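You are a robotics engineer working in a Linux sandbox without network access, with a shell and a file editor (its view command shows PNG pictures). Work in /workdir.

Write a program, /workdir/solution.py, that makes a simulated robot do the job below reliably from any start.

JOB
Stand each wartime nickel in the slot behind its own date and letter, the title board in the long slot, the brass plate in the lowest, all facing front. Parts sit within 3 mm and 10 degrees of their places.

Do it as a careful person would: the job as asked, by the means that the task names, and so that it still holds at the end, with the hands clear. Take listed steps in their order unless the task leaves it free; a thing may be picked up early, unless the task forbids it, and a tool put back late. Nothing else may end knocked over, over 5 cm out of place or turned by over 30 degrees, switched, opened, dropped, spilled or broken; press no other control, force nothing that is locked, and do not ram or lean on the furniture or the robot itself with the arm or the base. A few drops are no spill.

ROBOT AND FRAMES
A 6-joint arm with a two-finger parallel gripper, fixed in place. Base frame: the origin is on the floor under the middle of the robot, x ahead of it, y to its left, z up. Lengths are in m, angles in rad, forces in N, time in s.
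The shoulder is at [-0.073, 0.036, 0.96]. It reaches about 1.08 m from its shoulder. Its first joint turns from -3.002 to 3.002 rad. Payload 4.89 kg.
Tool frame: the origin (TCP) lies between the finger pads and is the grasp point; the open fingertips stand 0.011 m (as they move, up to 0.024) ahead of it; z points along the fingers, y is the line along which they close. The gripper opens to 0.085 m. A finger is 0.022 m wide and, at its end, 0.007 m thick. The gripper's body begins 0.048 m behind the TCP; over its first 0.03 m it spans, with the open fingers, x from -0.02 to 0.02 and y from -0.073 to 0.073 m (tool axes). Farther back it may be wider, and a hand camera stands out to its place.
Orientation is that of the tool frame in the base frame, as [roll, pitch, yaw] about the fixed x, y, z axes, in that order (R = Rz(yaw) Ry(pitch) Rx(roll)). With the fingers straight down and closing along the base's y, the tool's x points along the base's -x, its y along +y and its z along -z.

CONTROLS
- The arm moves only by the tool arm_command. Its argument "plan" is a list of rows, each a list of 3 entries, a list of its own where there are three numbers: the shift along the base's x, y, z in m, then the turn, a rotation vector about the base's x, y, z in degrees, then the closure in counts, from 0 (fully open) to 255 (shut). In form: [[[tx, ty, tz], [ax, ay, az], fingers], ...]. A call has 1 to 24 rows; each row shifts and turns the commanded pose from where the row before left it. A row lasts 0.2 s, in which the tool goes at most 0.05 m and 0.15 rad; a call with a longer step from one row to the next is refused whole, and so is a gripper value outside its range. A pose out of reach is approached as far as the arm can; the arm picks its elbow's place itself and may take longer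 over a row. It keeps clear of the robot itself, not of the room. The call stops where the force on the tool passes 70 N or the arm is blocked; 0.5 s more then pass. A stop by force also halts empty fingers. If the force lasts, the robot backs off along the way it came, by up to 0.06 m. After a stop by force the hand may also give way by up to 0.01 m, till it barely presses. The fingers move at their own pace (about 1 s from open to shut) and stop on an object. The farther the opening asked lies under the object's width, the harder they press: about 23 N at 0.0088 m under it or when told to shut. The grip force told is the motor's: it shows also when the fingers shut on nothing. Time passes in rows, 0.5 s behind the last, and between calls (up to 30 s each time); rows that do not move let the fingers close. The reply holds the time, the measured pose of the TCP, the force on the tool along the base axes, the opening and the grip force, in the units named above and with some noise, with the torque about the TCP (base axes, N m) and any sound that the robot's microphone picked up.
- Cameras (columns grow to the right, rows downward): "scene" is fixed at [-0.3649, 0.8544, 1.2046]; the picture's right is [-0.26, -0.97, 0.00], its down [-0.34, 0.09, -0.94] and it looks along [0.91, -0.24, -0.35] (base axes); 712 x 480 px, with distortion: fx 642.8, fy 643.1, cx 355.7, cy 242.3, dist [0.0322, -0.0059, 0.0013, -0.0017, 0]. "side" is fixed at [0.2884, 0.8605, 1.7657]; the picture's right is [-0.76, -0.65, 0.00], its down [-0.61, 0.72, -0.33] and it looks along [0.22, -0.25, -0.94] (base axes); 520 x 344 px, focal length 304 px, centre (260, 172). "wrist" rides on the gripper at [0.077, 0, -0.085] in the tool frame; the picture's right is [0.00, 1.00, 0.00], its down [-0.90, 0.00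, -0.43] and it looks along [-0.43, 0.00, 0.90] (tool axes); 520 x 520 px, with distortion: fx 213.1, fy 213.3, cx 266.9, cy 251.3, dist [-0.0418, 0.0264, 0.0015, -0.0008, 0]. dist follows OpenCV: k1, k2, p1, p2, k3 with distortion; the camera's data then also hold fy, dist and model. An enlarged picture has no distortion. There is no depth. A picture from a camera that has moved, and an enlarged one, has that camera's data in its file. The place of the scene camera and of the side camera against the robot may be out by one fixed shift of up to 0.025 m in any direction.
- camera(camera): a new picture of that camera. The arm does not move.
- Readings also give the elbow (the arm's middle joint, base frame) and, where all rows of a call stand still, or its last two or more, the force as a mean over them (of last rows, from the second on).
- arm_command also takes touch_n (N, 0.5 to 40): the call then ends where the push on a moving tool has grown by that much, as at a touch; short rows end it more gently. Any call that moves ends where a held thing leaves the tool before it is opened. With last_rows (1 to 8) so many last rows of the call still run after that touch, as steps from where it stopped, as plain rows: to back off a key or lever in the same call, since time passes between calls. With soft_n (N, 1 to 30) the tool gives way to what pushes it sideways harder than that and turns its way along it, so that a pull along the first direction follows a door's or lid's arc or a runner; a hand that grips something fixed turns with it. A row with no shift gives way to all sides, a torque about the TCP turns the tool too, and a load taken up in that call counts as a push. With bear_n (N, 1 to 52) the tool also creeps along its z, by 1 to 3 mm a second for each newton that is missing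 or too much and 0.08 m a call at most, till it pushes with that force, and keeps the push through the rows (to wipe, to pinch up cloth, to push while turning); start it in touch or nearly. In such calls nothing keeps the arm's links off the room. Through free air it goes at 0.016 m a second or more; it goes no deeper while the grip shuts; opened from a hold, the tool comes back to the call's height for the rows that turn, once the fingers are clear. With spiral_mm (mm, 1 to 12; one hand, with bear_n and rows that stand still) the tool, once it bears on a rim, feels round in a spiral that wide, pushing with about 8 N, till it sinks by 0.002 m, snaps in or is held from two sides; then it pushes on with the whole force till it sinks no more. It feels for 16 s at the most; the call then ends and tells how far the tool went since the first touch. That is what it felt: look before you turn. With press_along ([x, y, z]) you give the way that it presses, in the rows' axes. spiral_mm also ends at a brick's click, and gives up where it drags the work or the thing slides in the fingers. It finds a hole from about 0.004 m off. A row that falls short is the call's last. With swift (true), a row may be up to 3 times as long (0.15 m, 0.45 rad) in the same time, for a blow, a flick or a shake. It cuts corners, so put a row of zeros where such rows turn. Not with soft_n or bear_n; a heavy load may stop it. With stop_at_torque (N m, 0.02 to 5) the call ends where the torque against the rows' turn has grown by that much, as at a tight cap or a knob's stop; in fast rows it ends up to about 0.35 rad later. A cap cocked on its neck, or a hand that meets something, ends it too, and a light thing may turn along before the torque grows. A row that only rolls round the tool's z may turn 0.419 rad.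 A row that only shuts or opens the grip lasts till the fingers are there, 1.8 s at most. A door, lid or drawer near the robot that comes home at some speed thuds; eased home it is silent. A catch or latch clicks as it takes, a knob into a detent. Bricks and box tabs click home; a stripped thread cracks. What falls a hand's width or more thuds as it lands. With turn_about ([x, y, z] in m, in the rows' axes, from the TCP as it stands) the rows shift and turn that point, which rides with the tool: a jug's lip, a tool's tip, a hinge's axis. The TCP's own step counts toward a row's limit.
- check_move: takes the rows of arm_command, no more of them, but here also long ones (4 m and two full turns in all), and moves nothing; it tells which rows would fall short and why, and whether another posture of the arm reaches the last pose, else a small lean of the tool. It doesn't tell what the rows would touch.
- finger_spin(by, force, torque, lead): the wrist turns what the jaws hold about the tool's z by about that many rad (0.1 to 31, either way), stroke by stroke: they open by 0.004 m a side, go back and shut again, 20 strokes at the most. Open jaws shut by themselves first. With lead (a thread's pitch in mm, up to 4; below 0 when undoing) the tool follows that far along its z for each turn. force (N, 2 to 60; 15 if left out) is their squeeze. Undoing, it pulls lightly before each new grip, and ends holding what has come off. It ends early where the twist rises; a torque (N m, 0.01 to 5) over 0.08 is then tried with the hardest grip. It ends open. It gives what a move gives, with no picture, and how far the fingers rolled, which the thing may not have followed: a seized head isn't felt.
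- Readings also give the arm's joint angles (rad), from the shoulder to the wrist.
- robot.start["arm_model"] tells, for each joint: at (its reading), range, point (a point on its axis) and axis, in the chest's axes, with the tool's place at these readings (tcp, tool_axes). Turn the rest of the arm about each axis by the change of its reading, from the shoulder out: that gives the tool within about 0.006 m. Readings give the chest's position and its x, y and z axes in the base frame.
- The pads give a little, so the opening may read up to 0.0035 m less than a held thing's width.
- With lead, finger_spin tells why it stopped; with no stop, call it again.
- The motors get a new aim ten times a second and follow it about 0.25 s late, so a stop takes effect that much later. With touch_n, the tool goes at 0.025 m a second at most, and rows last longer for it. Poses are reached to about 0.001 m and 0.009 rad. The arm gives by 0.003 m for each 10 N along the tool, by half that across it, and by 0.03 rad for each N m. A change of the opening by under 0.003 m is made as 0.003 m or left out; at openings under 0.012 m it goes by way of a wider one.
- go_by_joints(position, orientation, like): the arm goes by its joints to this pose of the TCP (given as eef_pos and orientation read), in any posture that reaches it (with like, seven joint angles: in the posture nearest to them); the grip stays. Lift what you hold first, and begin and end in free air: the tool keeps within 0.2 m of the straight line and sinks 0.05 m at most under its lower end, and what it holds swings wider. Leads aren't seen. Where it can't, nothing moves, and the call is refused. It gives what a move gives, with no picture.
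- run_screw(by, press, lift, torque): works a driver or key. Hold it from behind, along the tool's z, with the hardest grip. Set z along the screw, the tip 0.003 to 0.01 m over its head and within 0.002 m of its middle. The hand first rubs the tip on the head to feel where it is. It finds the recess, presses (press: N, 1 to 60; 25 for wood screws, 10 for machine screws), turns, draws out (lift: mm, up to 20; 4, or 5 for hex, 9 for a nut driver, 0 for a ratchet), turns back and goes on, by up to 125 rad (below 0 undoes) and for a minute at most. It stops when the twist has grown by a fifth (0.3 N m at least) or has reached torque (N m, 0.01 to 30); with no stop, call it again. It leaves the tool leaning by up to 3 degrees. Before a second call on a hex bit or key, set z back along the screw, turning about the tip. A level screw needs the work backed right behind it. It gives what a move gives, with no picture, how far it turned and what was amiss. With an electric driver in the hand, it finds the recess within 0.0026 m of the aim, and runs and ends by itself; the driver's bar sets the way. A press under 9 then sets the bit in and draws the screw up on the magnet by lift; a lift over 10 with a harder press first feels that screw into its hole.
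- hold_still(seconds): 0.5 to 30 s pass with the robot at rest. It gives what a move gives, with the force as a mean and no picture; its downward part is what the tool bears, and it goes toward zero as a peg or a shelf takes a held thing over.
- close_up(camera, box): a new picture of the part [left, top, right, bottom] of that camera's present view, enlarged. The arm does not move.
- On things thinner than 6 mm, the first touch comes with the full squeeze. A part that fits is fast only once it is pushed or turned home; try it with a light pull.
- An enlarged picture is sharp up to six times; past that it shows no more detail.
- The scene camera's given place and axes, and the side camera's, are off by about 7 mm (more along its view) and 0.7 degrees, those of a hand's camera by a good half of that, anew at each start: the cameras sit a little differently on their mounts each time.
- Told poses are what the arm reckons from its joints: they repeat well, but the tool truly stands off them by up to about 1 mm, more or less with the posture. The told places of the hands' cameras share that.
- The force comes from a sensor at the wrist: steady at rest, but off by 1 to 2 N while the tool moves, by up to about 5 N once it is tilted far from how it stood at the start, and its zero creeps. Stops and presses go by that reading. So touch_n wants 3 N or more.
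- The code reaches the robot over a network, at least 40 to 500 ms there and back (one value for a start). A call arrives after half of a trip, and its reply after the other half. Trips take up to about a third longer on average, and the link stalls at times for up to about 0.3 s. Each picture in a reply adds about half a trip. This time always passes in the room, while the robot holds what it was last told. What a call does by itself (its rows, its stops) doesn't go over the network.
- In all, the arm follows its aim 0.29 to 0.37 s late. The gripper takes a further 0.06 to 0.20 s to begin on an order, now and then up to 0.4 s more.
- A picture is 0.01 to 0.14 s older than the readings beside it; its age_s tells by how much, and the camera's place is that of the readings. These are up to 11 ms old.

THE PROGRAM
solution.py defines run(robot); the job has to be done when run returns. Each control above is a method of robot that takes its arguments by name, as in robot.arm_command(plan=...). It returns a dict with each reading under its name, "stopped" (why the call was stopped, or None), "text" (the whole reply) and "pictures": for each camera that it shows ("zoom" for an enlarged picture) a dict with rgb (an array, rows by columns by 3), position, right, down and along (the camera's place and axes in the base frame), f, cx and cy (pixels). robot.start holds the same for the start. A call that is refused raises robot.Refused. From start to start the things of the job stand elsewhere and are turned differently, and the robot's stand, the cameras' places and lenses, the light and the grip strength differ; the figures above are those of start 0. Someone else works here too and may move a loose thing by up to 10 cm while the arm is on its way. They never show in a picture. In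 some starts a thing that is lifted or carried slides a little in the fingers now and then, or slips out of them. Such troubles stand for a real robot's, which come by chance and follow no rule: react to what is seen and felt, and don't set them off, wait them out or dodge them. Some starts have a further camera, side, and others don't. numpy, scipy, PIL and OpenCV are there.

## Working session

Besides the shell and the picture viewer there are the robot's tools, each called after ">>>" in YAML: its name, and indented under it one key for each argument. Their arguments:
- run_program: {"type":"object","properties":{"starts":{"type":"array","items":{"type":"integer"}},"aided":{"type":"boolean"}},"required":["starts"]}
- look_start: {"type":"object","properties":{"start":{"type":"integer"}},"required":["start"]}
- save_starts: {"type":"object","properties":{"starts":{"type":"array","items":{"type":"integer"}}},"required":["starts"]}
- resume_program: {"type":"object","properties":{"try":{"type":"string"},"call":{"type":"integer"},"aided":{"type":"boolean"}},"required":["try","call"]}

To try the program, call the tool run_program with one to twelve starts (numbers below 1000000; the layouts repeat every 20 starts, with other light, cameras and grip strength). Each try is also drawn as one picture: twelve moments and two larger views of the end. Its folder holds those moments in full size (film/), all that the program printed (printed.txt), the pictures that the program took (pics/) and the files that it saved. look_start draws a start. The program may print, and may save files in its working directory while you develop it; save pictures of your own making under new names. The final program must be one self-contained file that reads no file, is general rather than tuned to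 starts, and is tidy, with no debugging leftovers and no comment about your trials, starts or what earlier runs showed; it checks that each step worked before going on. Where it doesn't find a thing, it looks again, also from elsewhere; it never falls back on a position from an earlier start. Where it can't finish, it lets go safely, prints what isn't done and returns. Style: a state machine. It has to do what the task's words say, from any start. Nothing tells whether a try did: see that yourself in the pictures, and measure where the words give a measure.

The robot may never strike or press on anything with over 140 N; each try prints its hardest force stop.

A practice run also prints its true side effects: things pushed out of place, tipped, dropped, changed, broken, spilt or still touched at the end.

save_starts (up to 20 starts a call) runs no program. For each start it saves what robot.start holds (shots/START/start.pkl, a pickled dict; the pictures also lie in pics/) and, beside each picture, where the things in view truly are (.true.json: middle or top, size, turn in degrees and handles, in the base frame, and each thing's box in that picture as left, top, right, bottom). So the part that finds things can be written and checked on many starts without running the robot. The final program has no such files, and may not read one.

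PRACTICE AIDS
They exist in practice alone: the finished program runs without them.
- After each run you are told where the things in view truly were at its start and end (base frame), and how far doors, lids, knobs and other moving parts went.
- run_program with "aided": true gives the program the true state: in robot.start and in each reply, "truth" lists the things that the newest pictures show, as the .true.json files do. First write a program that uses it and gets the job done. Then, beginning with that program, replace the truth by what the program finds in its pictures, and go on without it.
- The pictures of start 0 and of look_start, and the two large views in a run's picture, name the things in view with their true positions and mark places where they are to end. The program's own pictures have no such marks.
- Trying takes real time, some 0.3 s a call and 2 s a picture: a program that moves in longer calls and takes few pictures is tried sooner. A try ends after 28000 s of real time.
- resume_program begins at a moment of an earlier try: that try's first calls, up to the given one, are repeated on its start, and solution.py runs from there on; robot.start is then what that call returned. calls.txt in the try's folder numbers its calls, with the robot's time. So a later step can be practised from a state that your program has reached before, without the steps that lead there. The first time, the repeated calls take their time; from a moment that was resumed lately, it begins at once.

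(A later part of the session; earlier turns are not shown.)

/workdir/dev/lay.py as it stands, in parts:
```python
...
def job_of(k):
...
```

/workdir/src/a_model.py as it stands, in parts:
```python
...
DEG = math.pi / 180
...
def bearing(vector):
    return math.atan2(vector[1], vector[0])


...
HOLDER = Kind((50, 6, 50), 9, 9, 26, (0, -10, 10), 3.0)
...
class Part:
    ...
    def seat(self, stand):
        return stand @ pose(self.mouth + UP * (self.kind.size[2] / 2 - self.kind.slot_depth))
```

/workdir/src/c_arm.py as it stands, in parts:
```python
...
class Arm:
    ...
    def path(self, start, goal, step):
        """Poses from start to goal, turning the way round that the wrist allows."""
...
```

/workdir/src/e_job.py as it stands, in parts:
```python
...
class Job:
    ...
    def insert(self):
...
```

```bash
cd /workdir && cat src/d_plan.py src/e_job.py src/zz_dev.py
```

```text
# ---------------------------------------------------------------- grasps

class Grasp:
    """A way to hold a part: the tool's pose in the part's frame and the openings used."""

    def __init__(self, kind, by_faces, side, tilt, offset):
        self.kind, self.by_faces = kind, by_faces
        self.width = kind.size[1] if by_faces else kind.size[0]
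        self.opening = self.width + (11 * MM if by_faces else 12 * MM)
        self.overlap = kind.overlap
        middle = [offset, 0, (kind.size[2] - self.overlap) / 2]
        yaw = (0 if by_faces else -math.pi / 2) + (math.pi if side else 0)
        self.tool = (tool_pose(middle, yaw) @ turn([0, tilt, 0])
                     @ pose([0, 0, self.overlap / 2 - fingertip(self.width)]))
        self.points = np.vstack([hand_points(self.opening), hand_points(self.width)[::3]])
        self.cost = abs(tilt) / (15 * DEG) + abs(offset) / (10 * MM)
        if by_faces == (kind is PLATE):
            self.cost += 4
        if side and not by_faces:
            self.cost += 2

    def before(self, tool):
        """Where the fingertips are just clear of the part."""
        return tool @ pose([0, 0, -self.overlap - 8 * MM])


def grasps_of(kind):
    tilts = np.arange(-35, 36, 5) * DEG
    found = [Grasp(kind, True, side, tilt, offset)
             for side, tilt, offset in itertools.product((0, 1), tilts, kind.offsets)]
    if kind.size[0] < FULL_OPENING - 12 * MM:
        found += [Grasp(kind, False, side, tilt, 0) for side in (0, 1) for tilt in tilts]
    return sorted(found, key=lambda grasp: grasp.cost)


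def leaning(frame, kind, lean):
    """The part leant back in its slot, as far as the slot's play lets it."""
    pivot = pose([0, 0, kind.slot_depth / 2 - kind.size[2] / 2])
    return frame @ pivot @ turn([lean, 0, 0]) @ inverse(pivot)


def stance(arm, frame, grasp, obstacles, rise):
    """How to hold a part that stands at frame and is to move by rise: (cost, lean), or None."""
    options = []
    for lean in np.array([0, -0.5, 0.5, -1, 1]) * grasp.kind.lean:
        tool = leaning(frame, grasp.kind, lean) @ grasp.tool
        spare = min(arm.spare(tool), arm.spare(grasp.before(tool)),
                    arm.spare(shifted(tool, UP * (grasp.kind.slot_depth + 5 * MM))),
                    arm.posture(shifted(tool, UP * rise))[0] + 9 * MM)
        if spare > 2 * MM:
            cost = abs(lean) / (0.6 * DEG) + max(0, 14 * MM - spare) / (4 * MM)
            options.append((cost + max(0, abs(arm.posture(tool)[2]) - 2.8) * 10, lean, tool))
    for cost, lean, tool in sorted(options, key=lambda option: option[0])[:2]:
        room = clearance(carry(tool, grasp.points), obstacles)
        if room > 1 * MM:
            return cost + max(0, 5 * MM - room) / (1.5 * MM), lean
    return None


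# ---------------------------------------------------------------- the job

LOOSE = np.array([50 * MM, 50 * MM, 30 * MM, 0.5 * DEG, 0.5 * DEG, 10 * DEG])
ON_TABLE = np.array([50 * MM, 50 * MM, 0.7 * MM, 0.15 * DEG, 0.15 * DEG, 10 * DEG])
STANDING = np.array([20 * MM, 20 * MM, 0.15 * MM, 0.3 * DEG, 0.2 * DEG, 10 * DEG])
STAND_OUTLINE = corners([0.26, 0.14, 0.04]) + [0, -0.012, 0.05]
FREE = np.array([20 * MM, 20 * MM, 10 * MM, 10 * DEG, 10 * DEG, 10 * DEG])


class Job:
    """The state machine. Each state is a method that returns the next one, or None at the end."""

    def __init__(self, robot):
        self.robot = robot
        self.arm = Arm(robot)
        self.eye = Eye(self.arm)
        self.table = self.arm.base[2] - 0.2
        self.stand = None
        self.labels = [label_print(k, None) for k in range(len(LABELS))]
        self.parts = [Part(date, HOLDER, holder_prints(date)) for date in DATES]
        self.parts += [Part("title board", TITLE, TITLE_PRINTS, LONG_SLOT),
                       Part("brass plate", PLATE, PLATE_PRINTS, LOWEST_SLOT)]
        self.grasps = {kind: grasps_of(kind) for kind in (HOLDER, TITLE, PLATE)}
        self.part = self.grasp = self.in_hand = None

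    def run(self):
        state = self.find_stand
        while state:
            state = state()

    # ------------------------------------------------------------ the room as known

    def obstacles(self, without=None):
        boxes = [(pose([0, 0, self.table - 0.05]), (4, 4, 0.1))]
        if self.stand is not None:
            for front, top in STEPS:
                depth = STAND_SIZE[1] / 2 - front
                boxes.append((self.stand @ pose([0, front + depth / 2, top / 2]),
                              (STAND_SIZE[0], depth, top)))
        for part in self.parts:
            frame = part.seat(self.stand) if part.placed else part.pose
            if frame is not None and part is not without:
                boxes.append((frame, part.kind.size))
        return boxes

    def aloft(self, tool):
        """The pose raised, if need be, until the hand and its load clear all that stands."""
        tops = [carry(frame, corners(size))[:, 2].max()
                for frame, size in self.obstacles(self.part if self.in_hand is not None else None)]
        points = hand_points(self.arm.opening)
        if self.in_hand is not None:
            points = np.vstack([points, carry(self.in_hand, corners(self.part.kind.size))])
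        lack = max(tops + [self.table + 0.1]) + 18 * MM - carry(tool, points)[:, 2].min()
        return self.arm.drawn_in(shifted(tool, UP * max(lack, 0)))

    def travel(self, goal, rest=2):
        """Goes up, across and down to the goal."""
        start, over = self.aloft(self.arm.aim), self.aloft(goal)
        route = [start, start] if distance(start, self.arm.aim) > 3 * MM else []
        if distance(over, goal) > 3 * MM:
            route += [over, over]
        return self.arm.move(*route, goal, rest=rest)

    def view_from(self, place, points, like=None):
        like = self.arm.aim if like is None else like
        self.travel(self.aloft(self.eye.vantage(place, points, like)))
        return self.eye.look(points)

    def view_of_stand(self, like=None, toward=(0, 0, 0)):
        outline = carry(self.stand, corners([0.25, 0.13, 0.04]) + [0, -0.012, 0.05])
        place = carry(self.stand, 0.5 * np.array(toward) * [1, 0.4, 0] + [0, -0.04, 0.3])
        return self.view_from(place, outline, like)

    def view_of_face(self, frame, kind, like=None):
        outline = carry(frame, corners(kind.size + [0.03, 0.02, 0]))
        far = 1.35 if kind is TITLE else 1.0
        place = carry(frame, [0, -0.115 * far, 0]) + UP * (0.185 * far)
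        return self.view_from(place, outline, like)

    def spot_stand(self, view, level, spread):
        """The stand's frame and sightings in a view, wherever it is; or None."""
        found = [track(view, guess, self.labels, spread, 8 * MM, 4)
                 for guess in stand_guesses(view, level)[:3]]
        return max(filter(None, found), key=lambda fit: len(fit[1]), default=None)

    def scan_spots(self):
        """Places on the table to search, those that the fixed camera looks at first."""
        scene = self.robot.start["pictures"]["scene"]
        aim = scene["position"] + scene["along"] * 1.15
        first = bearing((aim if self.stand is None else self.stand[:3, 3]) - self.arm.base)
        return [self.arm.base * [1, 1, 0] + heading(first + side * DEG) * 0.74 + UP * self.table
                for side in (0, 30, -30, 60, -60, 90, -90)
                if abs(first + side * DEG) < 2.6]

    # ------------------------------------------------------------ finding things

    def find_stand(self):
        for spot in self.scan_spots():
            outward = self.arm.outward(spot)
            area = carry(upright(spot, bearing(outward)), corners([0.42, 0.5, 0]))
            view = self.view_from(spot - 0.1 * outward + 0.42 * UP, area,
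                                  tool_pose(spot, bearing(-outward)))
            for rise in (0, 0.035, -0.035):
                found = self.spot_stand(view, self.table + rise, LOOSE)
                if found:
                    self.stand = found[0]
                    return self.calibrate
        return self.finish

    def calibrate(self):
        """Fits the camera's mount and the stand's frame to views from several sides."""
        stances = ((0, -28), (-80, 0), (-140, 10), (0, 12), (80, -20), (140, 0))
        groups = []
        for yaw, tilt in stances * 2:
            middle = carry(self.stand, LABELS.mean(axis=0))
            tool = tool_pose(middle, bearing(self.arm.base - middle) + yaw * DEG)
            tool = tool @ turn([0, tilt * DEG, 0]) @ pose(-CAMERA[:3, 3] + [0.035, 0, -0.25])
            self.travel(self.aloft(self.arm.drawn_in(tool, 10 * MM)))
            view = self.eye.look(carry(self.stand, STAND_OUTLINE))
            found = (track(view, self.stand, self.labels, LOOSE, 10 * MM, 8)
                     or self.spot_stand(view, self.stand[2, 3], LOOSE))
            if found:
                groups.append(found[1])
                if self.fit_mount(sum(groups, []), found[0]) > 0.9:
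                    groups = groups[-1:]
                    self.fit_mount(groups[0], found[0])
            if len(groups) == len(stances):
                break
        if len(groups) < 3:
            return self.find_stand
        dates = self.read_labels([group[0].view for group in groups])
        self.labels = [label_print(k, date) for k, date in enumerate(dates)]
        for part in self.parts[:len(DATES)]:
            part.mouth = LABELS[dates.index(part.name)] + LABEL_TO_SLOT
        sightings = [sight(group[0].view, self.stand, label, 2 * MM)
                     for group in groups for label in self.labels]
        self.fit_mount([s for s in sightings if s], self.stand)
        self.table = self.stand[2, 3]
        return self.survey

    def read_labels(self, views):
        scores = sum(np.array([date_scores(view, self.stand @ label.place, label.size[0], "dark")
                               for label in self.labels]) for view in views)
        return [DATES[k] for k in linear_sum_assignment(-scores)[1]]

    def fit_mount(self, sightings, prior):
        """Sets the mount and the stand's frame; gives the worst view's error in pixels."""
        views = {s.view for s in sightings}
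        spread = np.r_[[5 * MM] * 3, [0.6 * DEG] * 3, LOOSE]

        def misfit(change):
            for view in views:
                view.set_mount(change[:6] * spread[:6])
            frame = nudged(prior, change[6:] * spread[6:])
            return np.concatenate([s.misfit(frame) / 0.3 for s in sightings] + [change])
        change = least_squares(misfit, np.zeros(12), loss="soft_l1", f_scale=2.0).x
        misfit(change)
        self.eye.mount = change[:6] * spread[:6]
        self.stand = nudged(prior, change[6:] * spread[6:])
        return max(np.median([np.abs(s.misfit(self.stand)).mean()
                              for s in sightings if s.view is view]) for view in views)

    def standing_height(self, kind):
        return self.table + TRAY_HEIGHT + kind.size[2] / 2

    def note_standing(self, view):
        """Notes each part still to be placed that stands on a tray in this view."""
        wanted = {part.name: part for part in self.parts if not part.placed}
        searches = [(HOLDER, holder_prints(None), None)] if set(wanted) & set(DATES) else []
        searches += [(p.kind, p.prints, p) for p in wanted.values() if p.kind is not HOLDER]
        for kind, prints, known in searches:
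            for guess in standing_guesses(view, prints[0], self.standing_height(kind)):
                found = track(view, guess, prints, STANDING, 6 * MM)
                if found:
                    part = known or wanted.get(self.read_holder(view, found[0]))
                    if part:
                        part.pose = found[0]

    @staticmethod
    def read_holder(view, frame):
        band = holder_prints(None)[0]
        scores = date_scores(view, frame @ band.place, band.size[0], band.tone)
        second, best = np.sort(scores)[-2:]
        return DATES[scores.argmax()] if best > 0.8 and best - second > 0.025 else None

    def survey(self):
        middle = bearing(self.stand[:3, 3] - self.arm.base)
        for side, radius in ((24, 0.8), (-24, 0.8), (36, 0.82), (-36, 0.82), (14, 0.85), (-14, 0.85)):
            if all(part.placed or part.pose is not None for part in self.parts):
                break
            outward = heading(middle + side * DEG)
            spot = self.arm.base * [1, 1, 0] + outward * radius + UP * (self.table + 0.04)
            area = carry(upright(spot, bearing(outward)), corners([0.26, 0.3, 0]))
            self.note_standing(self.view_from(spot - 0.21 * outward + 0.27 * UP, area,
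                                              tool_pose(spot, bearing(-outward), np.cross(outward, UP) * 0.5)))
        return self.choose

    # ------------------------------------------------------------ one part

    def plan(self, part):
        """The best (grasp, lean on taking, lean on setting down) for the part, or None."""
        obstacles = self.obstacles(part)
        size = part.kind.size
        rest = (part.pose @ pose([0, 0, (part.kind.rest_height - size[2]) / 2]),
                (size[0] + 14 * MM, size[1] + 14 * MM, part.kind.rest_height))
        best, least = None, math.inf
        for grasp in self.grasps[part.kind]:
            if grasp.cost >= least:
                break
            take = stance(self.arm, part.pose, grasp, obstacles + [rest], 30 * MM)
            put = take and stance(self.arm, part.seat(self.stand), grasp, obstacles,
                                  55 * MM if part.kind is HOLDER else 30 * MM)
            if put and grasp.cost + take[0] + put[0] < least:
                best, least = (grasp, take[1], put[1]), grasp.cost + take[0] + put[0]
        return best

    def choose(self):
        for kind in (HOLDER, TITLE, PLATE):
            todo = [part for part in self.parts
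                    if part.kind is kind and not part.placed and part.attempts < 3]
            if todo:
                self.part = min(todo, key=lambda part: (round(part.mouth[1], 3), part.attempts))
                self.part.attempts += 1
                return self.sight_part if self.part.pose is not None else self.survey
        return self.finish

    def sight_part(self):
        part = self.part
        plan = self.plan(part)
        like = part.pose @ plan[0].tool if plan else None
        view = self.view_of_face(part.pose, part.kind, like)
        prior = part.pose.copy()
        prior[2, 3] = self.standing_height(part.kind)
        found = track(view, prior, part.prints, STANDING, 6 * MM)
        if not found or part.kind is HOLDER and self.read_holder(view, found[0]) != part.name:
            for other in self.parts:
                other.pose = None
            return self.survey
        part.pose = found[0]
        return self.take

    def take(self):
        part, arm = self.part, self.arm
        plan = self.plan(part)
        if not plan:
            part.attempts = 9
            return self.choose
        self.grasp, lean, _ = plan
        goal = leaning(part.pose, part.kind, lean) @ self.grasp.tool
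        arm.set_opening(self.grasp.opening)
        before = self.grasp.before(goal)
        self.travel(before)
        arm.settle(before, [0, 0, 0.015])
        if not arm.move(shifted(arm.aim, (goal - before)[:3, 3]), step=5 * MM, rest=1, touch=5):
            arm.move(before, step=0.01)
            return self.choose
        arm.settle(goal, [0, 0, 0.015])
        arm.grip(max(0, self.grasp.width - 12 * MM))
        if abs(arm.opening - self.grasp.width) > 2.5 * MM:
            arm.grip(self.grasp.opening)
            arm.move(before, step=0.01)
            return self.choose
        held = inverse(self.grasp.tool)
        held[[0, 2], 3] = (inverse(arm.tool) @ leaning(part.pose, part.kind, lean))[[0, 2], 3]
        self.in_hand = held
        return self.lift

    def lift(self):
        self.arm.move(shifted(self.arm.aim, UP * (self.part.kind.rest_height + 5 * MM)),
                      step=6 * MM)
        self.hovering()
        return self.sight_slot

    def sight_slot(self):
        part = self.part
        view = self.view_of_stand(part.seat(self.stand) @ self.grasp.tool, part.mouth)
        prior = upright([*self.stand[:2, 3], self.table], 0) @ pose(rotation=self.stand[:3, :3])
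        found = (track(view, prior, self.labels, ON_TABLE, 5 * MM, 3)
                 or self.spot_stand(view, self.table, ON_TABLE))
        if not found:
            return self.finish
        self.stand = found[0]
        return self.insert

    def insert(self):
        part, arm = self.part, self.arm
        seat = part.seat(self.stand)
        put = stance(arm, seat, self.grasp, self.obstacles(part), 30 * MM)
        if abs(arm.opening - self.grasp.width) > 2.5 * MM:
            return self.lost
        put = put or (0, 0)
        goal = leaning(seat, part.kind, put[1]) @ inverse(self.in_hand)
        foot = carry(self.in_hand, [0, 0, -part.kind.size[2] / 2])
        rise = part.kind.slot_depth + 3 * MM
        self.travel(shifted(goal, UP * (rise + 12 * MM)), rest=0)
        arm.move(shifted(goal, UP * rise), step=6 * MM)
        self.hovering()
        if abs(arm.opening - self.grasp.width) > 2.5 * MM:
            return self.lost
        for across, along in ((0, 0), (0, 2.5), (0, -2.5), (1.5, 0), (-1.5, 0), (0, 5), (0, -5)):
            offset = seat[:3, :3] @ [along * MM, across * MM, 0]
            arm.settle(shifted(goal, UP * rise + offset), foot)
            arm.press(12, 12)
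            gap = arm.tool[2, 3] - goal[2, 3]
            self.pushed(gap, (inverse(seat) @ arm.tool @ self.in_hand)[:3, 3] * 1000)
            if gap < part.kind.slot_depth - 3 * MM:
                return self.release
            arm.move(shifted(goal, UP * rise), step=6 * MM)
        return self.release

    def lost(self):
        self.part.attempts, self.in_hand, self.part.pose = 9, None, None
        self.arm.grip(0.08)
        self.view_of_stand()
        self.robot.camera(camera="scene")
        return self.choose

    def hovering(self):
        pass

    def pushed(self, gap, force):
        pass

    def release(self):
        self.arm.grip(self.grasp.opening)
        self.in_hand = None
        self.arm.move(self.grasp.before(self.arm.aim), step=0.012, rest=0)
        self.part.placed = True
        return self.verify

    def verify(self):
        part = self.part
        seat = part.seat(self.stand)
        view = self.view_of_face(seat, part.kind)
        found = track(view, seat, part.prints, FREE, 6 * MM)
        self.seen = found
        return self.choose

    def finish(self):
        self.arm.move(self.aloft(self.arm.aim))
        missing = [part.name for part in self.parts if not part.placed]
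        print("Not done: " + ", ".join(missing) if missing else "All parts stand in their slots.")


def run(robot):
    Job(robot).run()


# ======== DEV HOOK (not in final) ========
import pickle as _pk, traceback as _tb, time as _time
np.set_printoptions(precision=1, suppress=True, linewidth=200)
_T0 = _time.time(); _LOG = []; _F = open("dev.txt", "w") if __name__ != "solution" else None
def dbg(*a): print(*a, file=_F, flush=True)
class _Spy:
    def __init__(s, r): s.r = r; s.start = r.start; s.Refused = r.Refused; s.n = 0; s.truth = {}; s.last = r.start; s.job = None; s.state = ""; s.t = 0
    def __getattr__(s, name):
        def call(**kw):
            if s.n > 1100 or _time.time() - _T0 > 1500: raise SystemError("dev budget spent")
            rep = getattr(s.r, name)(**kw); s.n += 1
            if "time" in rep: s.last = rep; s.t = rep["time"]
            if rep.get("stopped") and "as much as was asked" not in rep["stopped"]: dbg("   STOP", s.n, rep["stopped"][:150])
            for line in rep["text"].split("\n"):
                if any(k in line for k in ("sound", "heard", "short")): dbg("   TEXT", s.n, line[:200])
            if "grip_width" in rep and s.job and s.job.in_hand is not None and rep["grip_width"] < 0.002: dbg("   EMPTY", s.n, rep["eef_pos"], rep["time"])
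            if rep.get("pictures"):
                j = s.job; s.things = rep.get("truth")
                pic = dict(list(rep["pictures"].values())[0]); pic["rgb"] = cv2.imencode(".jpg", pic["rgb"], [1, 97])[1]
                _LOG.append(dict(n=s.n, pic=pic, state=s.state, tool=j.arm.tool, mount=j.eye.mount, stand=j.stand, table=j.table, part=j.part and j.part.name,
                                 ppose=j.part and j.part.pose, in_hand=j.in_hand, truth=rep.get("truth"), opening=j.arm.opening))
            return rep
        return call
def _near(spy, frame, key):
    T = [t for t in (getattr(spy, "things", None) or []) if key in t["name"]]
    if not T or frame is None: return ""
    t = min(T, key=lambda t: np.linalg.norm(np.array(t["centre"]) - frame[:3, 3]))
    e = (frame[:3, 3] - t["centre"]) @ frame[:3, :3] * 1000
    return f"err{e} yaw{(bearing(frame[:, 0]) / DEG - t['yaw'] + 180) % 360 - 180:.1f} tilt{t['tilt']}"
_KEY = lambda p: "holder" if p.kind is HOLDER else p.name
def run(robot):
    spy = _Spy(robot); job = Job(spy); spy.job = job
    def hov():
        job.eye.look(carry(job.arm.tool @ job.in_hand, corners(job.part.kind.size + 0.008)))
        dbg("    hover", _near(spy, job.arm.tool @ job.in_hand, _KEY(job.part)), "w", job.arm.opening)
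    if hasattr(job, "hovering"): job.hovering = hov
    job.pushed = lambda gap, f: dbg(f"    push {f} gap {gap * 1000:.1f}", bool(job.arm.stopped), spy.last["force"], spy.last["moment"])
    job.dbg = dbg
    state = globals().get("_first", lambda j: j.find_stand)(job)
    try:
        for _ in range(500):
            if not state: break
            name = spy.state = state.__name__; t0 = _time.process_time(); n0 = spy.n
            state = state(); p = job.part; extra = ""
            if name in ("calibrate",): extra = f"mount{job.eye.mount * 1000} table {job.table:.4f}"
            if name in ("calibrate", "sight_slot", "find_stand") and job.stand is not None: extra += " " + _near(spy, job.stand @ pose([0, 0, .035]), "stand") + f" {job.stand[:3, 3] * 1000} {bearing(job.stand[:, 0]) / DEG:.2f}"
            if name == "survey": extra = "missing " + str([q.name for q in job.parts if q.pose is None and not q.placed])
            if name == "choose" and p: extra = p.name
            if name == "sight_part": extra = _near(spy, p.pose, _KEY(p))
            if name == "take" and job.grasp: g = job.grasp; extra = f"faces={g.by_faces} cost={g.cost:.1f} z={g.tool[:3, 2]} x={g.tool[:3, 0]} spare={job.arm.posture(job.arm.tool)[0] * 1000:.0f} w={job.arm.opening}"
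            if name == "verify" and getattr(job, "seen", None): d = inverse(p.seat(job.stand)) @ job.seen[0]; extra = f"{d[:3, 3] * 1000} {turn_between(np.eye(4), d) / DEG} " + _near(spy, p.seat(job.stand), _KEY(p))
            dbg(f"[{n0}-{spy.n} t{spy.t:.0f} c{_time.process_time() - t0:.1f}] {name} {extra}")
    except Exception:
        dbg(_tb.format_exc()); raise
    finally:
        _pk.dump(_LOG, open("log.pkl", "wb"))
```

View /workdir/start0/pics/000_scene.png

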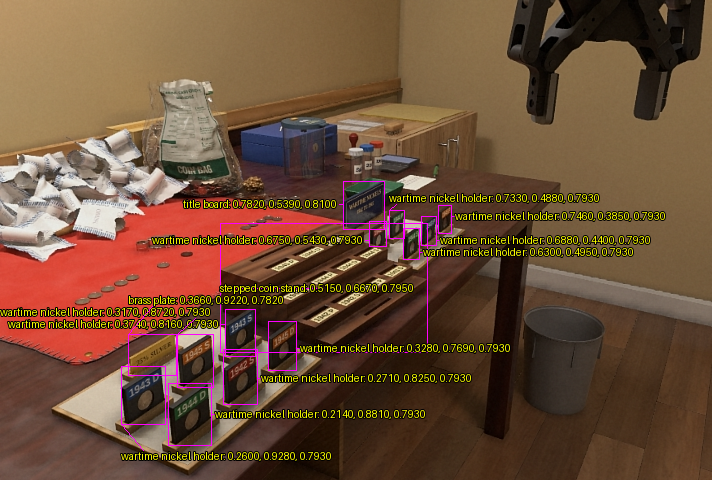

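```bash
cd /workdir && cat dev/lay.py dev/lg.py dev/t2.py dev/drops.py; ls runs shots | head -80; cat shots/0/pics/000_scene.true.json | head -c 1500
```

```text
import sys,pickle,time; sys.path.insert(0,'/workdir')
import solution as S
from solution import *
import kin
np.set_printoptions(precision=2,suppress=True,linewidth=200)
class R: 
    Refused=Exception
    def __init__(s,k): s.start=pickle.load(open(f'/workdir/shots/{k}/start.pkl','rb'))
LEFT={"1944 D":(-80,-134),"1942 S":(0,-134),"1945 D":(80,-134),"1943 D":(-80,-68),"1945 S":(0,-68),"1943 S":(80,-68)}
RIGHT={"1945 P":(-80,-134),"1943 P":(0,-134),"1944 S":(80,-134),"1942 P":(-80,-68),"1944 P":(0,-68)}
def job_of(k):
    j=Job(R(k)); T=kin.truth(k); f=lambda n:[t for t in T if n in t['name']]
    st=f('stand')[0]; j.table=.76; j.stand=upright([*st['centre'][:2],.76],st['yaw']*DEG)
    P={p.name:p for p in j.parts}
    for i,d in enumerate(DATES): P[d].mouth=LABELS[i]+LABEL_TO_SLOT
    for name,arr in(('brass plate',LEFT),('title board',RIGHT)):
        t=f(name)
        if not t: print('missing',name); continue
        t=t[0]; F=upright(t['centre'],t['yaw']*DEG); P[name].pose=F
        for d,(x,y) in arr.items():
            G=F@pose([x*MM,y*MM,0]); G[2,3]=.793
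            h=min(f('holder'),key=lambda h:np.linalg.norm(h['centre']-G[:3,3]))
            if np.linalg.norm(h['centre']-G[:3,3])<.006: G=upright(h['centre'],h['yaw']*DEG)
            P[d].pose=G
    return j
import sys,pickle,cv2,numpy as np
def load(run):
    L=pickle.load(open(f'/workdir/runs/{run}/log.pkl','rb'))
    for l in L: l['pic']['rgb']=cv2.imdecode(l['pic']['rgb'],1)
    return L
def sheet(ims,nc,sz,tags=None,out='/workdir/m.png',gamma=.7):
    o=[]
    for k,im in enumerate(ims):
        im=cv2.resize((255*(im/255.)**gamma).astype(np.uint8),(sz,int(sz*im.shape[0]/im.shape[1])),interpolation=cv2.INTER_AREA)
        if tags: cv2.putText(im,tags[k],(3,14),0,.5,(0,255,0))
        o.append(im)
    while len(o)%nc: o.append(o[0]*0)
    cv2.imwrite(out,np.vstack([np.hstack(o[i:i+nc]) for i in range(0,len(o),nc)])[...,::-1])
if __name__=='__main__':
    L=load(sys.argv[1]); sel=[l for l in L if eval(sys.argv[2],dict(l))]
    sheet([l['pic']['rgb'] for l in sel],int(sys.argv[3]),int(sys.argv[4]),[f"{l['n']} {l['state']} {l['part']}" for l in sel]); print(len(sel),sel[0]['pic']['rgb'].shape,[round(l['pic']['f']) for l in sel])
import sys,time; sys.path[:0]=['/workdir','/workdir/dev']
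from lg import *
from solution import *
np.set_printoptions(precision=1,suppress=True,linewidth=200)
KIND={'wartime nickel holder':HOLDER,'title board':TITLE,'brass plate':PLATE}
def draw(im,v,F,kind,col):
    c=v.project(carry(F,corners(kind.size)))
    for i in range(8):
        for j in (1,2,4):
            if not i&j: cv2.line(im,tuple(np.round(c[i]).astype(int)),tuple(np.round(c[i+j]).astype(int)),col,1)
    cv2.circle(im,tuple(np.round(v.project(carry(F,[-kind.size[0]*.4,-.003,kind.size[2]*.4]))).astype(int)),5,col,-1)
def cases(s):
    L=load(f'011_start{s}'); mount=L[-1]['mount']; done=[]
    for i,l in enumerate(L):
        if l['state'].startswith('drop') and L[i-1]['state'].startswith('stand'):
            name=l['state'][5:]; kind=KIND[name]; views=[View(m['pic'],mount) for m in L[i:i+4]]
            before=L[i-1]; vb=View(before['pic'],mount)
            c=[t for t in before['truth'] if t['name']==name]; t0=min(c,key=lambda t:np.linalg.norm(vb.project(np.array(t['centre']))-260))
            F0=upright(t0['centre'],t0['yaw']*DEG)
            near=np.mean([v.on_level(v.eye+np.linalg.inv(v.matrix[:,:3])@[260,260,1],.78) for v in views],0)
            T={tuple(t['centre']):t for m in L[i:i+4] for t in m['truth'] if t['name'] in KIND}
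            prev=[np.array(t['centre']) for m in L[:i] for t in m['truth'] if t['name']==name and np.linalg.norm(np.array(t['centre'])-t0['centre'])>.004]
            c=[t for t in T.values() if t['name']==name]
            c=[t for t in c if not any(np.linalg.norm(p-t['centre'])<.005 for p in prev)] if kind is HOLDER else c
            tr=min(c,key=lambda t:np.linalg.norm(t['centre']-near)) if c else None
            known=[(upright(t['centre'],t['yaw']*DEG),KIND[t['name']].size) for t in T.values() if t is not tr and t['tilt']<3 and (tr is None or np.linalg.norm(np.array(t['centre'])-tr['centre'])>.004)]+[d for d in done]
            part=Part(name,kind,holder_prints(None) if kind is HOLDER else TITLE_PRINTS if kind is TITLE else PLATE_PRINTS)
            part.shade=shade_of(vb,F0,kind)
            yield views,part,known,near,tr,F0,done
if __name__=='__main__':
  ims=[];tags=[]
  for s in eval(sys.argv[1]):
    for k,(views,part,known,near,tr,F0,done) in enumerate(cases(s)):
        t=time.time(); ev=[Evidence(v,part,known) for v in views]; G=outline_guesses(ev,part.kind,near); t1=time.time()
        if not G: print(s,k,part.name[:6],'no guesses',tr and tr['centre']); continue
        F,sc=fit_outline(ev,part.kind,G); F,seen=orient(views,part,F,F0)
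        e=(F[:3,3]-tr['centre'])*1000 if tr else None
        print(s,k,part.name[:6],f"g{len(G)} sc{sc:.2f} t{t1-t:.1f}+{time.time()-t1:.1f} seen{len(seen)} err",e,f"tilt {math.degrees(math.acos(F[2,2])):.0f}/{tr and tr['tilt']} yaw {bearing(F[:,0])/DEG:.0f}/{tr and tr['yaw']} up {-F[2,1]:.1f}")
        if tr and np.linalg.norm(e)<4 and tr['tilt']>=3: done.append((F,part.kind.size))
        v=max(views,key=lambda v:abs(v.facing(F@FACE))); im=v.rgb.astype(np.uint8).copy(); draw(im,v,F,part.kind,(0,255,0)); ims.append(im); tags.append(f"{s} {k} {sc:.2f}")
  sheet(ims,7,215,tags,out=sys.argv[2],gamma=.8)

def _first(job):
    import random
    spy=job.robot; arm=job.arm
    rng=random.Random(int(abs(spy.start["pictures"]["wrist"]["f"])*1000))
    fit0=job.fit_mount
    def fm(*a):
        e=fit0(*a); dbg("   fit",round(e,2),job.eye.mount*1000); return e
    job.fit_mount=fm
    def drops():
        things={}
        def upd(rep):
            for t in rep.get("truth") or []: things[(t["name"],tuple(np.round(t["centre"],2)))]=t
        upd(spy.start)
        T=[t for t in things.values()]
        todo=[(HOLDER,t) for t in T if "holder" in t["name"]]; rng.shuffle(todo); todo=todo[:5]
        todo+=[(TITLE,t) for t in T if "title" in t["name"]]+[(PLATE,t) for t in T if "plate" in t["name"]]
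        for kind,t in todo:
            part=[p for p in job.parts if p.kind is kind][0]; job.part=part
            F=upright(t["centre"],t["yaw"]*DEG)
            spy.state="stand "+t["name"]
            for dx in (-0.07,0.07):
                job.view_from(carry(F,[dx,-0.12,0.19]),carry(F,corners(kind.size+.03)))
            c=[u for u in spy.things if u["name"]==t["name"]]
            if not c: continue
            t=min(c,key=lambda u:np.linalg.norm(np.array(u["centre"])-t["centre"]))
            if t["tilt"]>3: continue
            F=upright(t["centre"],t["yaw"]*DEG)
            g=next((g for g in job.grasps[kind] if stance(arm,F,g,job.obstacles(),0.03)),None)
            if not g: continue
            goal=leaning(F,kind,stance(arm,F,g,job.obstacles(),0.03)[1])@g.tool
            arm.set_opening(g.opening); job.travel(g.before(goal)); arm.settle(g.before(goal),[0,0,.015])
            if not arm.move(goal,step=.006,touch=5): continue
            arm.grip(max(0,g.width-.012)); arm.move(shifted(arm.aim,UP*.025),step=.006,rest=0)
            top=arm.drawn_in(shifted(goal,UP*.11)); to=job.stand[:3,3]-F[:3,3]; to[2]=0
            mode=rng.random()
            if mode<.5: arm.move(arm.drawn_in(shifted(goal,UP*rng.uniform(.05,.11)+np.array([rng.gauss(0,.004),rng.gauss(0,.004),0]))))
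            else: arm.move(top,arm.drawn_in(shifted(top,to*rng.uniform(.05,1.0)**2)))
            at=(arm.tool@inverse(g.tool))[:3,3].copy(); at[2]=job.table+.02
            arm.set_opening(g.width+.008)
            arm.move(arm.drawn_in(shifted(arm.aim,UP*.01+to/np.linalg.norm(to)*rng.choice([0,.03,.08]))),step=.02,rest=3)
            arm.set_opening(.085)
            o=arm.outward(at); s=np.cross(UP,o); spy.state="drop "+t["name"]
            for r,a in ((-.13,0),(-.04,.11),(.06,0),(-.04,-.11)):
                job.view_from(at+r*o+a*s+UP*.23,carry(upright(at,bearing(o)),corners([.2,.2,0])*(1.35 if kind is TITLE else 1)))
            c=[u for u in spy.things if u["name"]==t["name"] and np.linalg.norm(np.array(u["centre"])-at)<.2]
            c=sorted(c,key=lambda u:np.linalg.norm(np.array(u["centre"])-at))
            dbg("DROP",t["name"],round(mode,2),at*1000,[(u["centre"],u["yaw"],u["tilt"]) for u in c[:1]+[u for u in c[1:] if u["tilt"]>3]])
    drops.__name__="drops"
    job.survey=drops
    return job.find_stand
runs:
002_start1
003_start0
004_start15
005_start15
006_start15
007_start15
008_start0
009_start0
010_start1
010_start2
010_start3
010_start4
010_start5
010_start7
011_start11
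011_start12
011_start16
011_start2
011_start8
011_start9

shots:
0
1
10
11
12
13
14
15
16
17
18
19
2
3
4
5
6
7
8
9
{"time_s": 0.0, "things": [{"name": "stepped coin stand", "centre": [0.515, 0.667, 0.795], "size": [0.26, 0.2, 0.07], "yaw": -49.0, "tilt": 0, "foot_top_z": [0.76, 0.83], "box": [220, 223, 427, 352]}, {"name": "wartime nickel holder", "centre": [0.675, 0.543, 0.793], "size": [0.05, 0.006, 0.05], "yaw": -43.0, "tilt": 0, "foot_top_z": [0.768, 0.818], "box": [369, 221, 386, 246]}, {"name": "wartime nickel holder", "centre": [0.271, 0.825, 0.793], "size": [0.05, 0.006, 0.05], "yaw": -44.0, "tilt": 0, "foot_top_z": [0.768, 0.818], "box": [223, 349, 257, 404]}, {"name": "wartime nickel holder", "centre": [0.688, 0.44, 0.793], "size": [0.05, 0.006, 0.05], "yaw": -43.0, "tilt": 0, "foot_top_z": [0.768, 0.818], "box": [421, 216, 436, 245]}, {"name": "wartime nickel holder", "centre": [0.26, 0.928, 0.793], "size": [0.05, 0.006, 0.05], "yaw": -44.0, "tilt": 0, "foot_top_z": [0.768, 0.818], "box": [121, 366, 165, 424]}, {"name": "wartime nickel holder", "centre": [0.374, 0.816, 0.793], "size": [0.05, 0.006, 0.05], "yaw": -44.0, "tilt": 0, "foot_top_z": [0.768, 0.818], "box": [225, 309, 255, 356]}, {"name": "wartime nickel holder", "centre": [0.733, 0.488, 0.793], "size": [0.05, 0.006, 0.05], "yaw": -43.0, "tilt": 0, "foot_top_z": [0.768, 0.818], "box": [389, 210, 404, 238]}, {"name": "wartime nickel holder", "centre": [0.214, 0.881, 0.793], "size": [0.05, 0.006, 0.05], "yaw": -44.0, "tilt": 0, "foot_top_z": [0.768, 0.818], "box": [168, 383, 211, 445]}, {"name": "wartime nickel holder", 
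```

```bash
cd /workdir && cat > dev/laytab.py <<'E'
import sys; sys.path.insert(0,'/workdir/dev')
from lay import *
for k in range(20):
    j=job_of(k); a=j.arm
    def desc(F):
        d=F[:3,3]-a.base; r=math.hypot(d[0],d[1]); rel=(bearing(F[:,1])-bearing(d)+math.pi)%math.tau-math.pi
        return r,rel/DEG
    r,rel=desc(j.stand); s=f"{k:2d} stand b{bearing(j.stand[:3,3]-a.base)/DEG:5.0f} r{r:.3f} rel{rel:5.0f} | seats max r "
    s+=f"{max(desc(p.seat(j.stand))[0] for p in j.parts):.3f} | "
    s+=' '.join(f"{p.name[2:6] if p.kind is HOLDER else p.name[:2]}:{desc(p.pose)[0]*1000:.0f}/{desc(p.pose)[1]:.0f}" for p in sorted([p for p in j.parts if p.pose is not None],key=lambda p:-desc(p.pose)[0])[:5])
    print(s)
E
python3 dev/laytab.py; cat dev/kin.py | head -60
```

```text
 0 stand b   56 r0.807 rel  -15 | seats max r 0.891 | br:971/-26 43 D:949/-32 45 S:909/-28 ti:901/10 44 D:894/-34
 1 stand b   51 r0.771 rel  -11 | seats max r 0.856 | br:912/-14 43 D:870/-21 45 S:844/-16 ti:831/14 43 S:827/-10
 2 stand b   53 r0.790 rel   -5 | seats max r 0.876 | br:966/-19 43 D:931/-25 ti:902/21 45 S:900/-20 43 S:875/-15
 3 stand b   46 r0.889 rel -103 | seats max r 0.992 | br:943/-26 43 D:921/-33 ti:917/14 45 S:881/-28 44 D:867/-35
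 4 stand b   55 r0.753 rel  -17 | seats max r 0.835 | br:954/-34 43 D:946/-40 45 S:897/-36 44 D:896/-43 43 S:852/-32
 5 stand b   58 r0.712 rel  -14 | seats max r 0.796 | br:897/-28 43 D:879/-35 45 S:836/-30 44 D:825/-37 43 S:798/-25
 6 stand b   50 r0.892 rel -115 | seats max r 0.997 | br:937/-27 43 D:918/-34 ti:904/5 45 S:876/-30 44 D:864/-36
 7 stand b   55 r0.728 rel   -7 | seats max r 0.813 | br:895/-30 43 D:879/-37 45 S:834/-32 44 D:827/-39 43 S:794/-27
 8 stand b   48 r0.763 rel    1 | seats max r 0.849 | br:896/-32 43 D:885/-39 ti:864/16 45 S:837/-35 44 D:835/-42
 9 stand b   52 r0.659 rel   -6 | seats max r 0.745 | 43 D:849/-46 br:846/-39 44 D:804/-49 45 S:793/-42 ti:754/8
10 stand b   52 r0.786 rel  155 | seats max r 0.870 | br:889/-24 43 D:863/-30 45 S:826/-25 44 D:807/-33 43 S:794/-20
11 stand b   54 r0.793 rel   97 | seats max r 0.894 | br:933/-26 43 D:909/-32 45 S:870/-28 ti:857/9 44 D:855/-34
12 stand b   57 r0.772 rel  -18 | seats max r 0.854 | br:945/-25 43 D:920/-31 45 S:881/-27 44 D:865/-33 43 S:848/-22
13 stand b   51 r0.667 rel -112 | seats max r 0.772 | br:801/-23 43 D:774/-31 ti:773/16 45 S:737/-25 44 D:718/-33
14 stand b   47 r0.720 rel  -83 | seats max r 0.814 | br:863/-24 43 D:836/-30 ti:820/20 45 S:799/-25 44 D:779/-33
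15 stand b   45 r0.688 rel   -1 | seats max r 0.774 | ti:848/24 br:822/-32 43 D:812/-40 44 P:784/26 44 S:766/34
16 stand b   48 r0.692 rel   -1 | seats max r 0.778 | br:846/-32 43 D:836/-39 ti:827/17 45 S:788/-34 44 D:785/-42
17 stand b   60 r0.774 rel  -17 | seats max r 0.856 | br:957/-33 43 D:948/-40 45 S:899/-36 44 D:898/-42 43 S:855/-32
18 stand b   47 r0.755 rel   -1 | seats max r 0.842 | br:891/-26 ti:882/14 43 D:868/-33 45 S:828/-29 44 P:815/16
19 stand b   51 r0.758 rel   -4 | seats max r 0.844 | br:920/-20 43 D:887/-26 ti:855/20 45 S:855/-21 43 S:829/-16cat: dev/kin.py: No such file or directory
```

```bash
cd /workdir && python3 -c "
import cv2,numpy as np
ims=[]
import glob
for k in (0,3,6,10):
    f=sorted(glob.glob(f'shots/{k}/pics/*scene.png'))[0]
    ims.append(cv2.imread(f))
cv2.imwrite('m3.png',np.vstack([np.hstack(ims[:2]),np.hstack(ims[2:])]))
"; ls -la m.png m2.png
```

```text
-rw-r--r-- 1 agent agent 1203683 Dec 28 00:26 m.png
-rw-r--r-- 1 agent agent 1392401 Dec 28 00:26 m2.png
```

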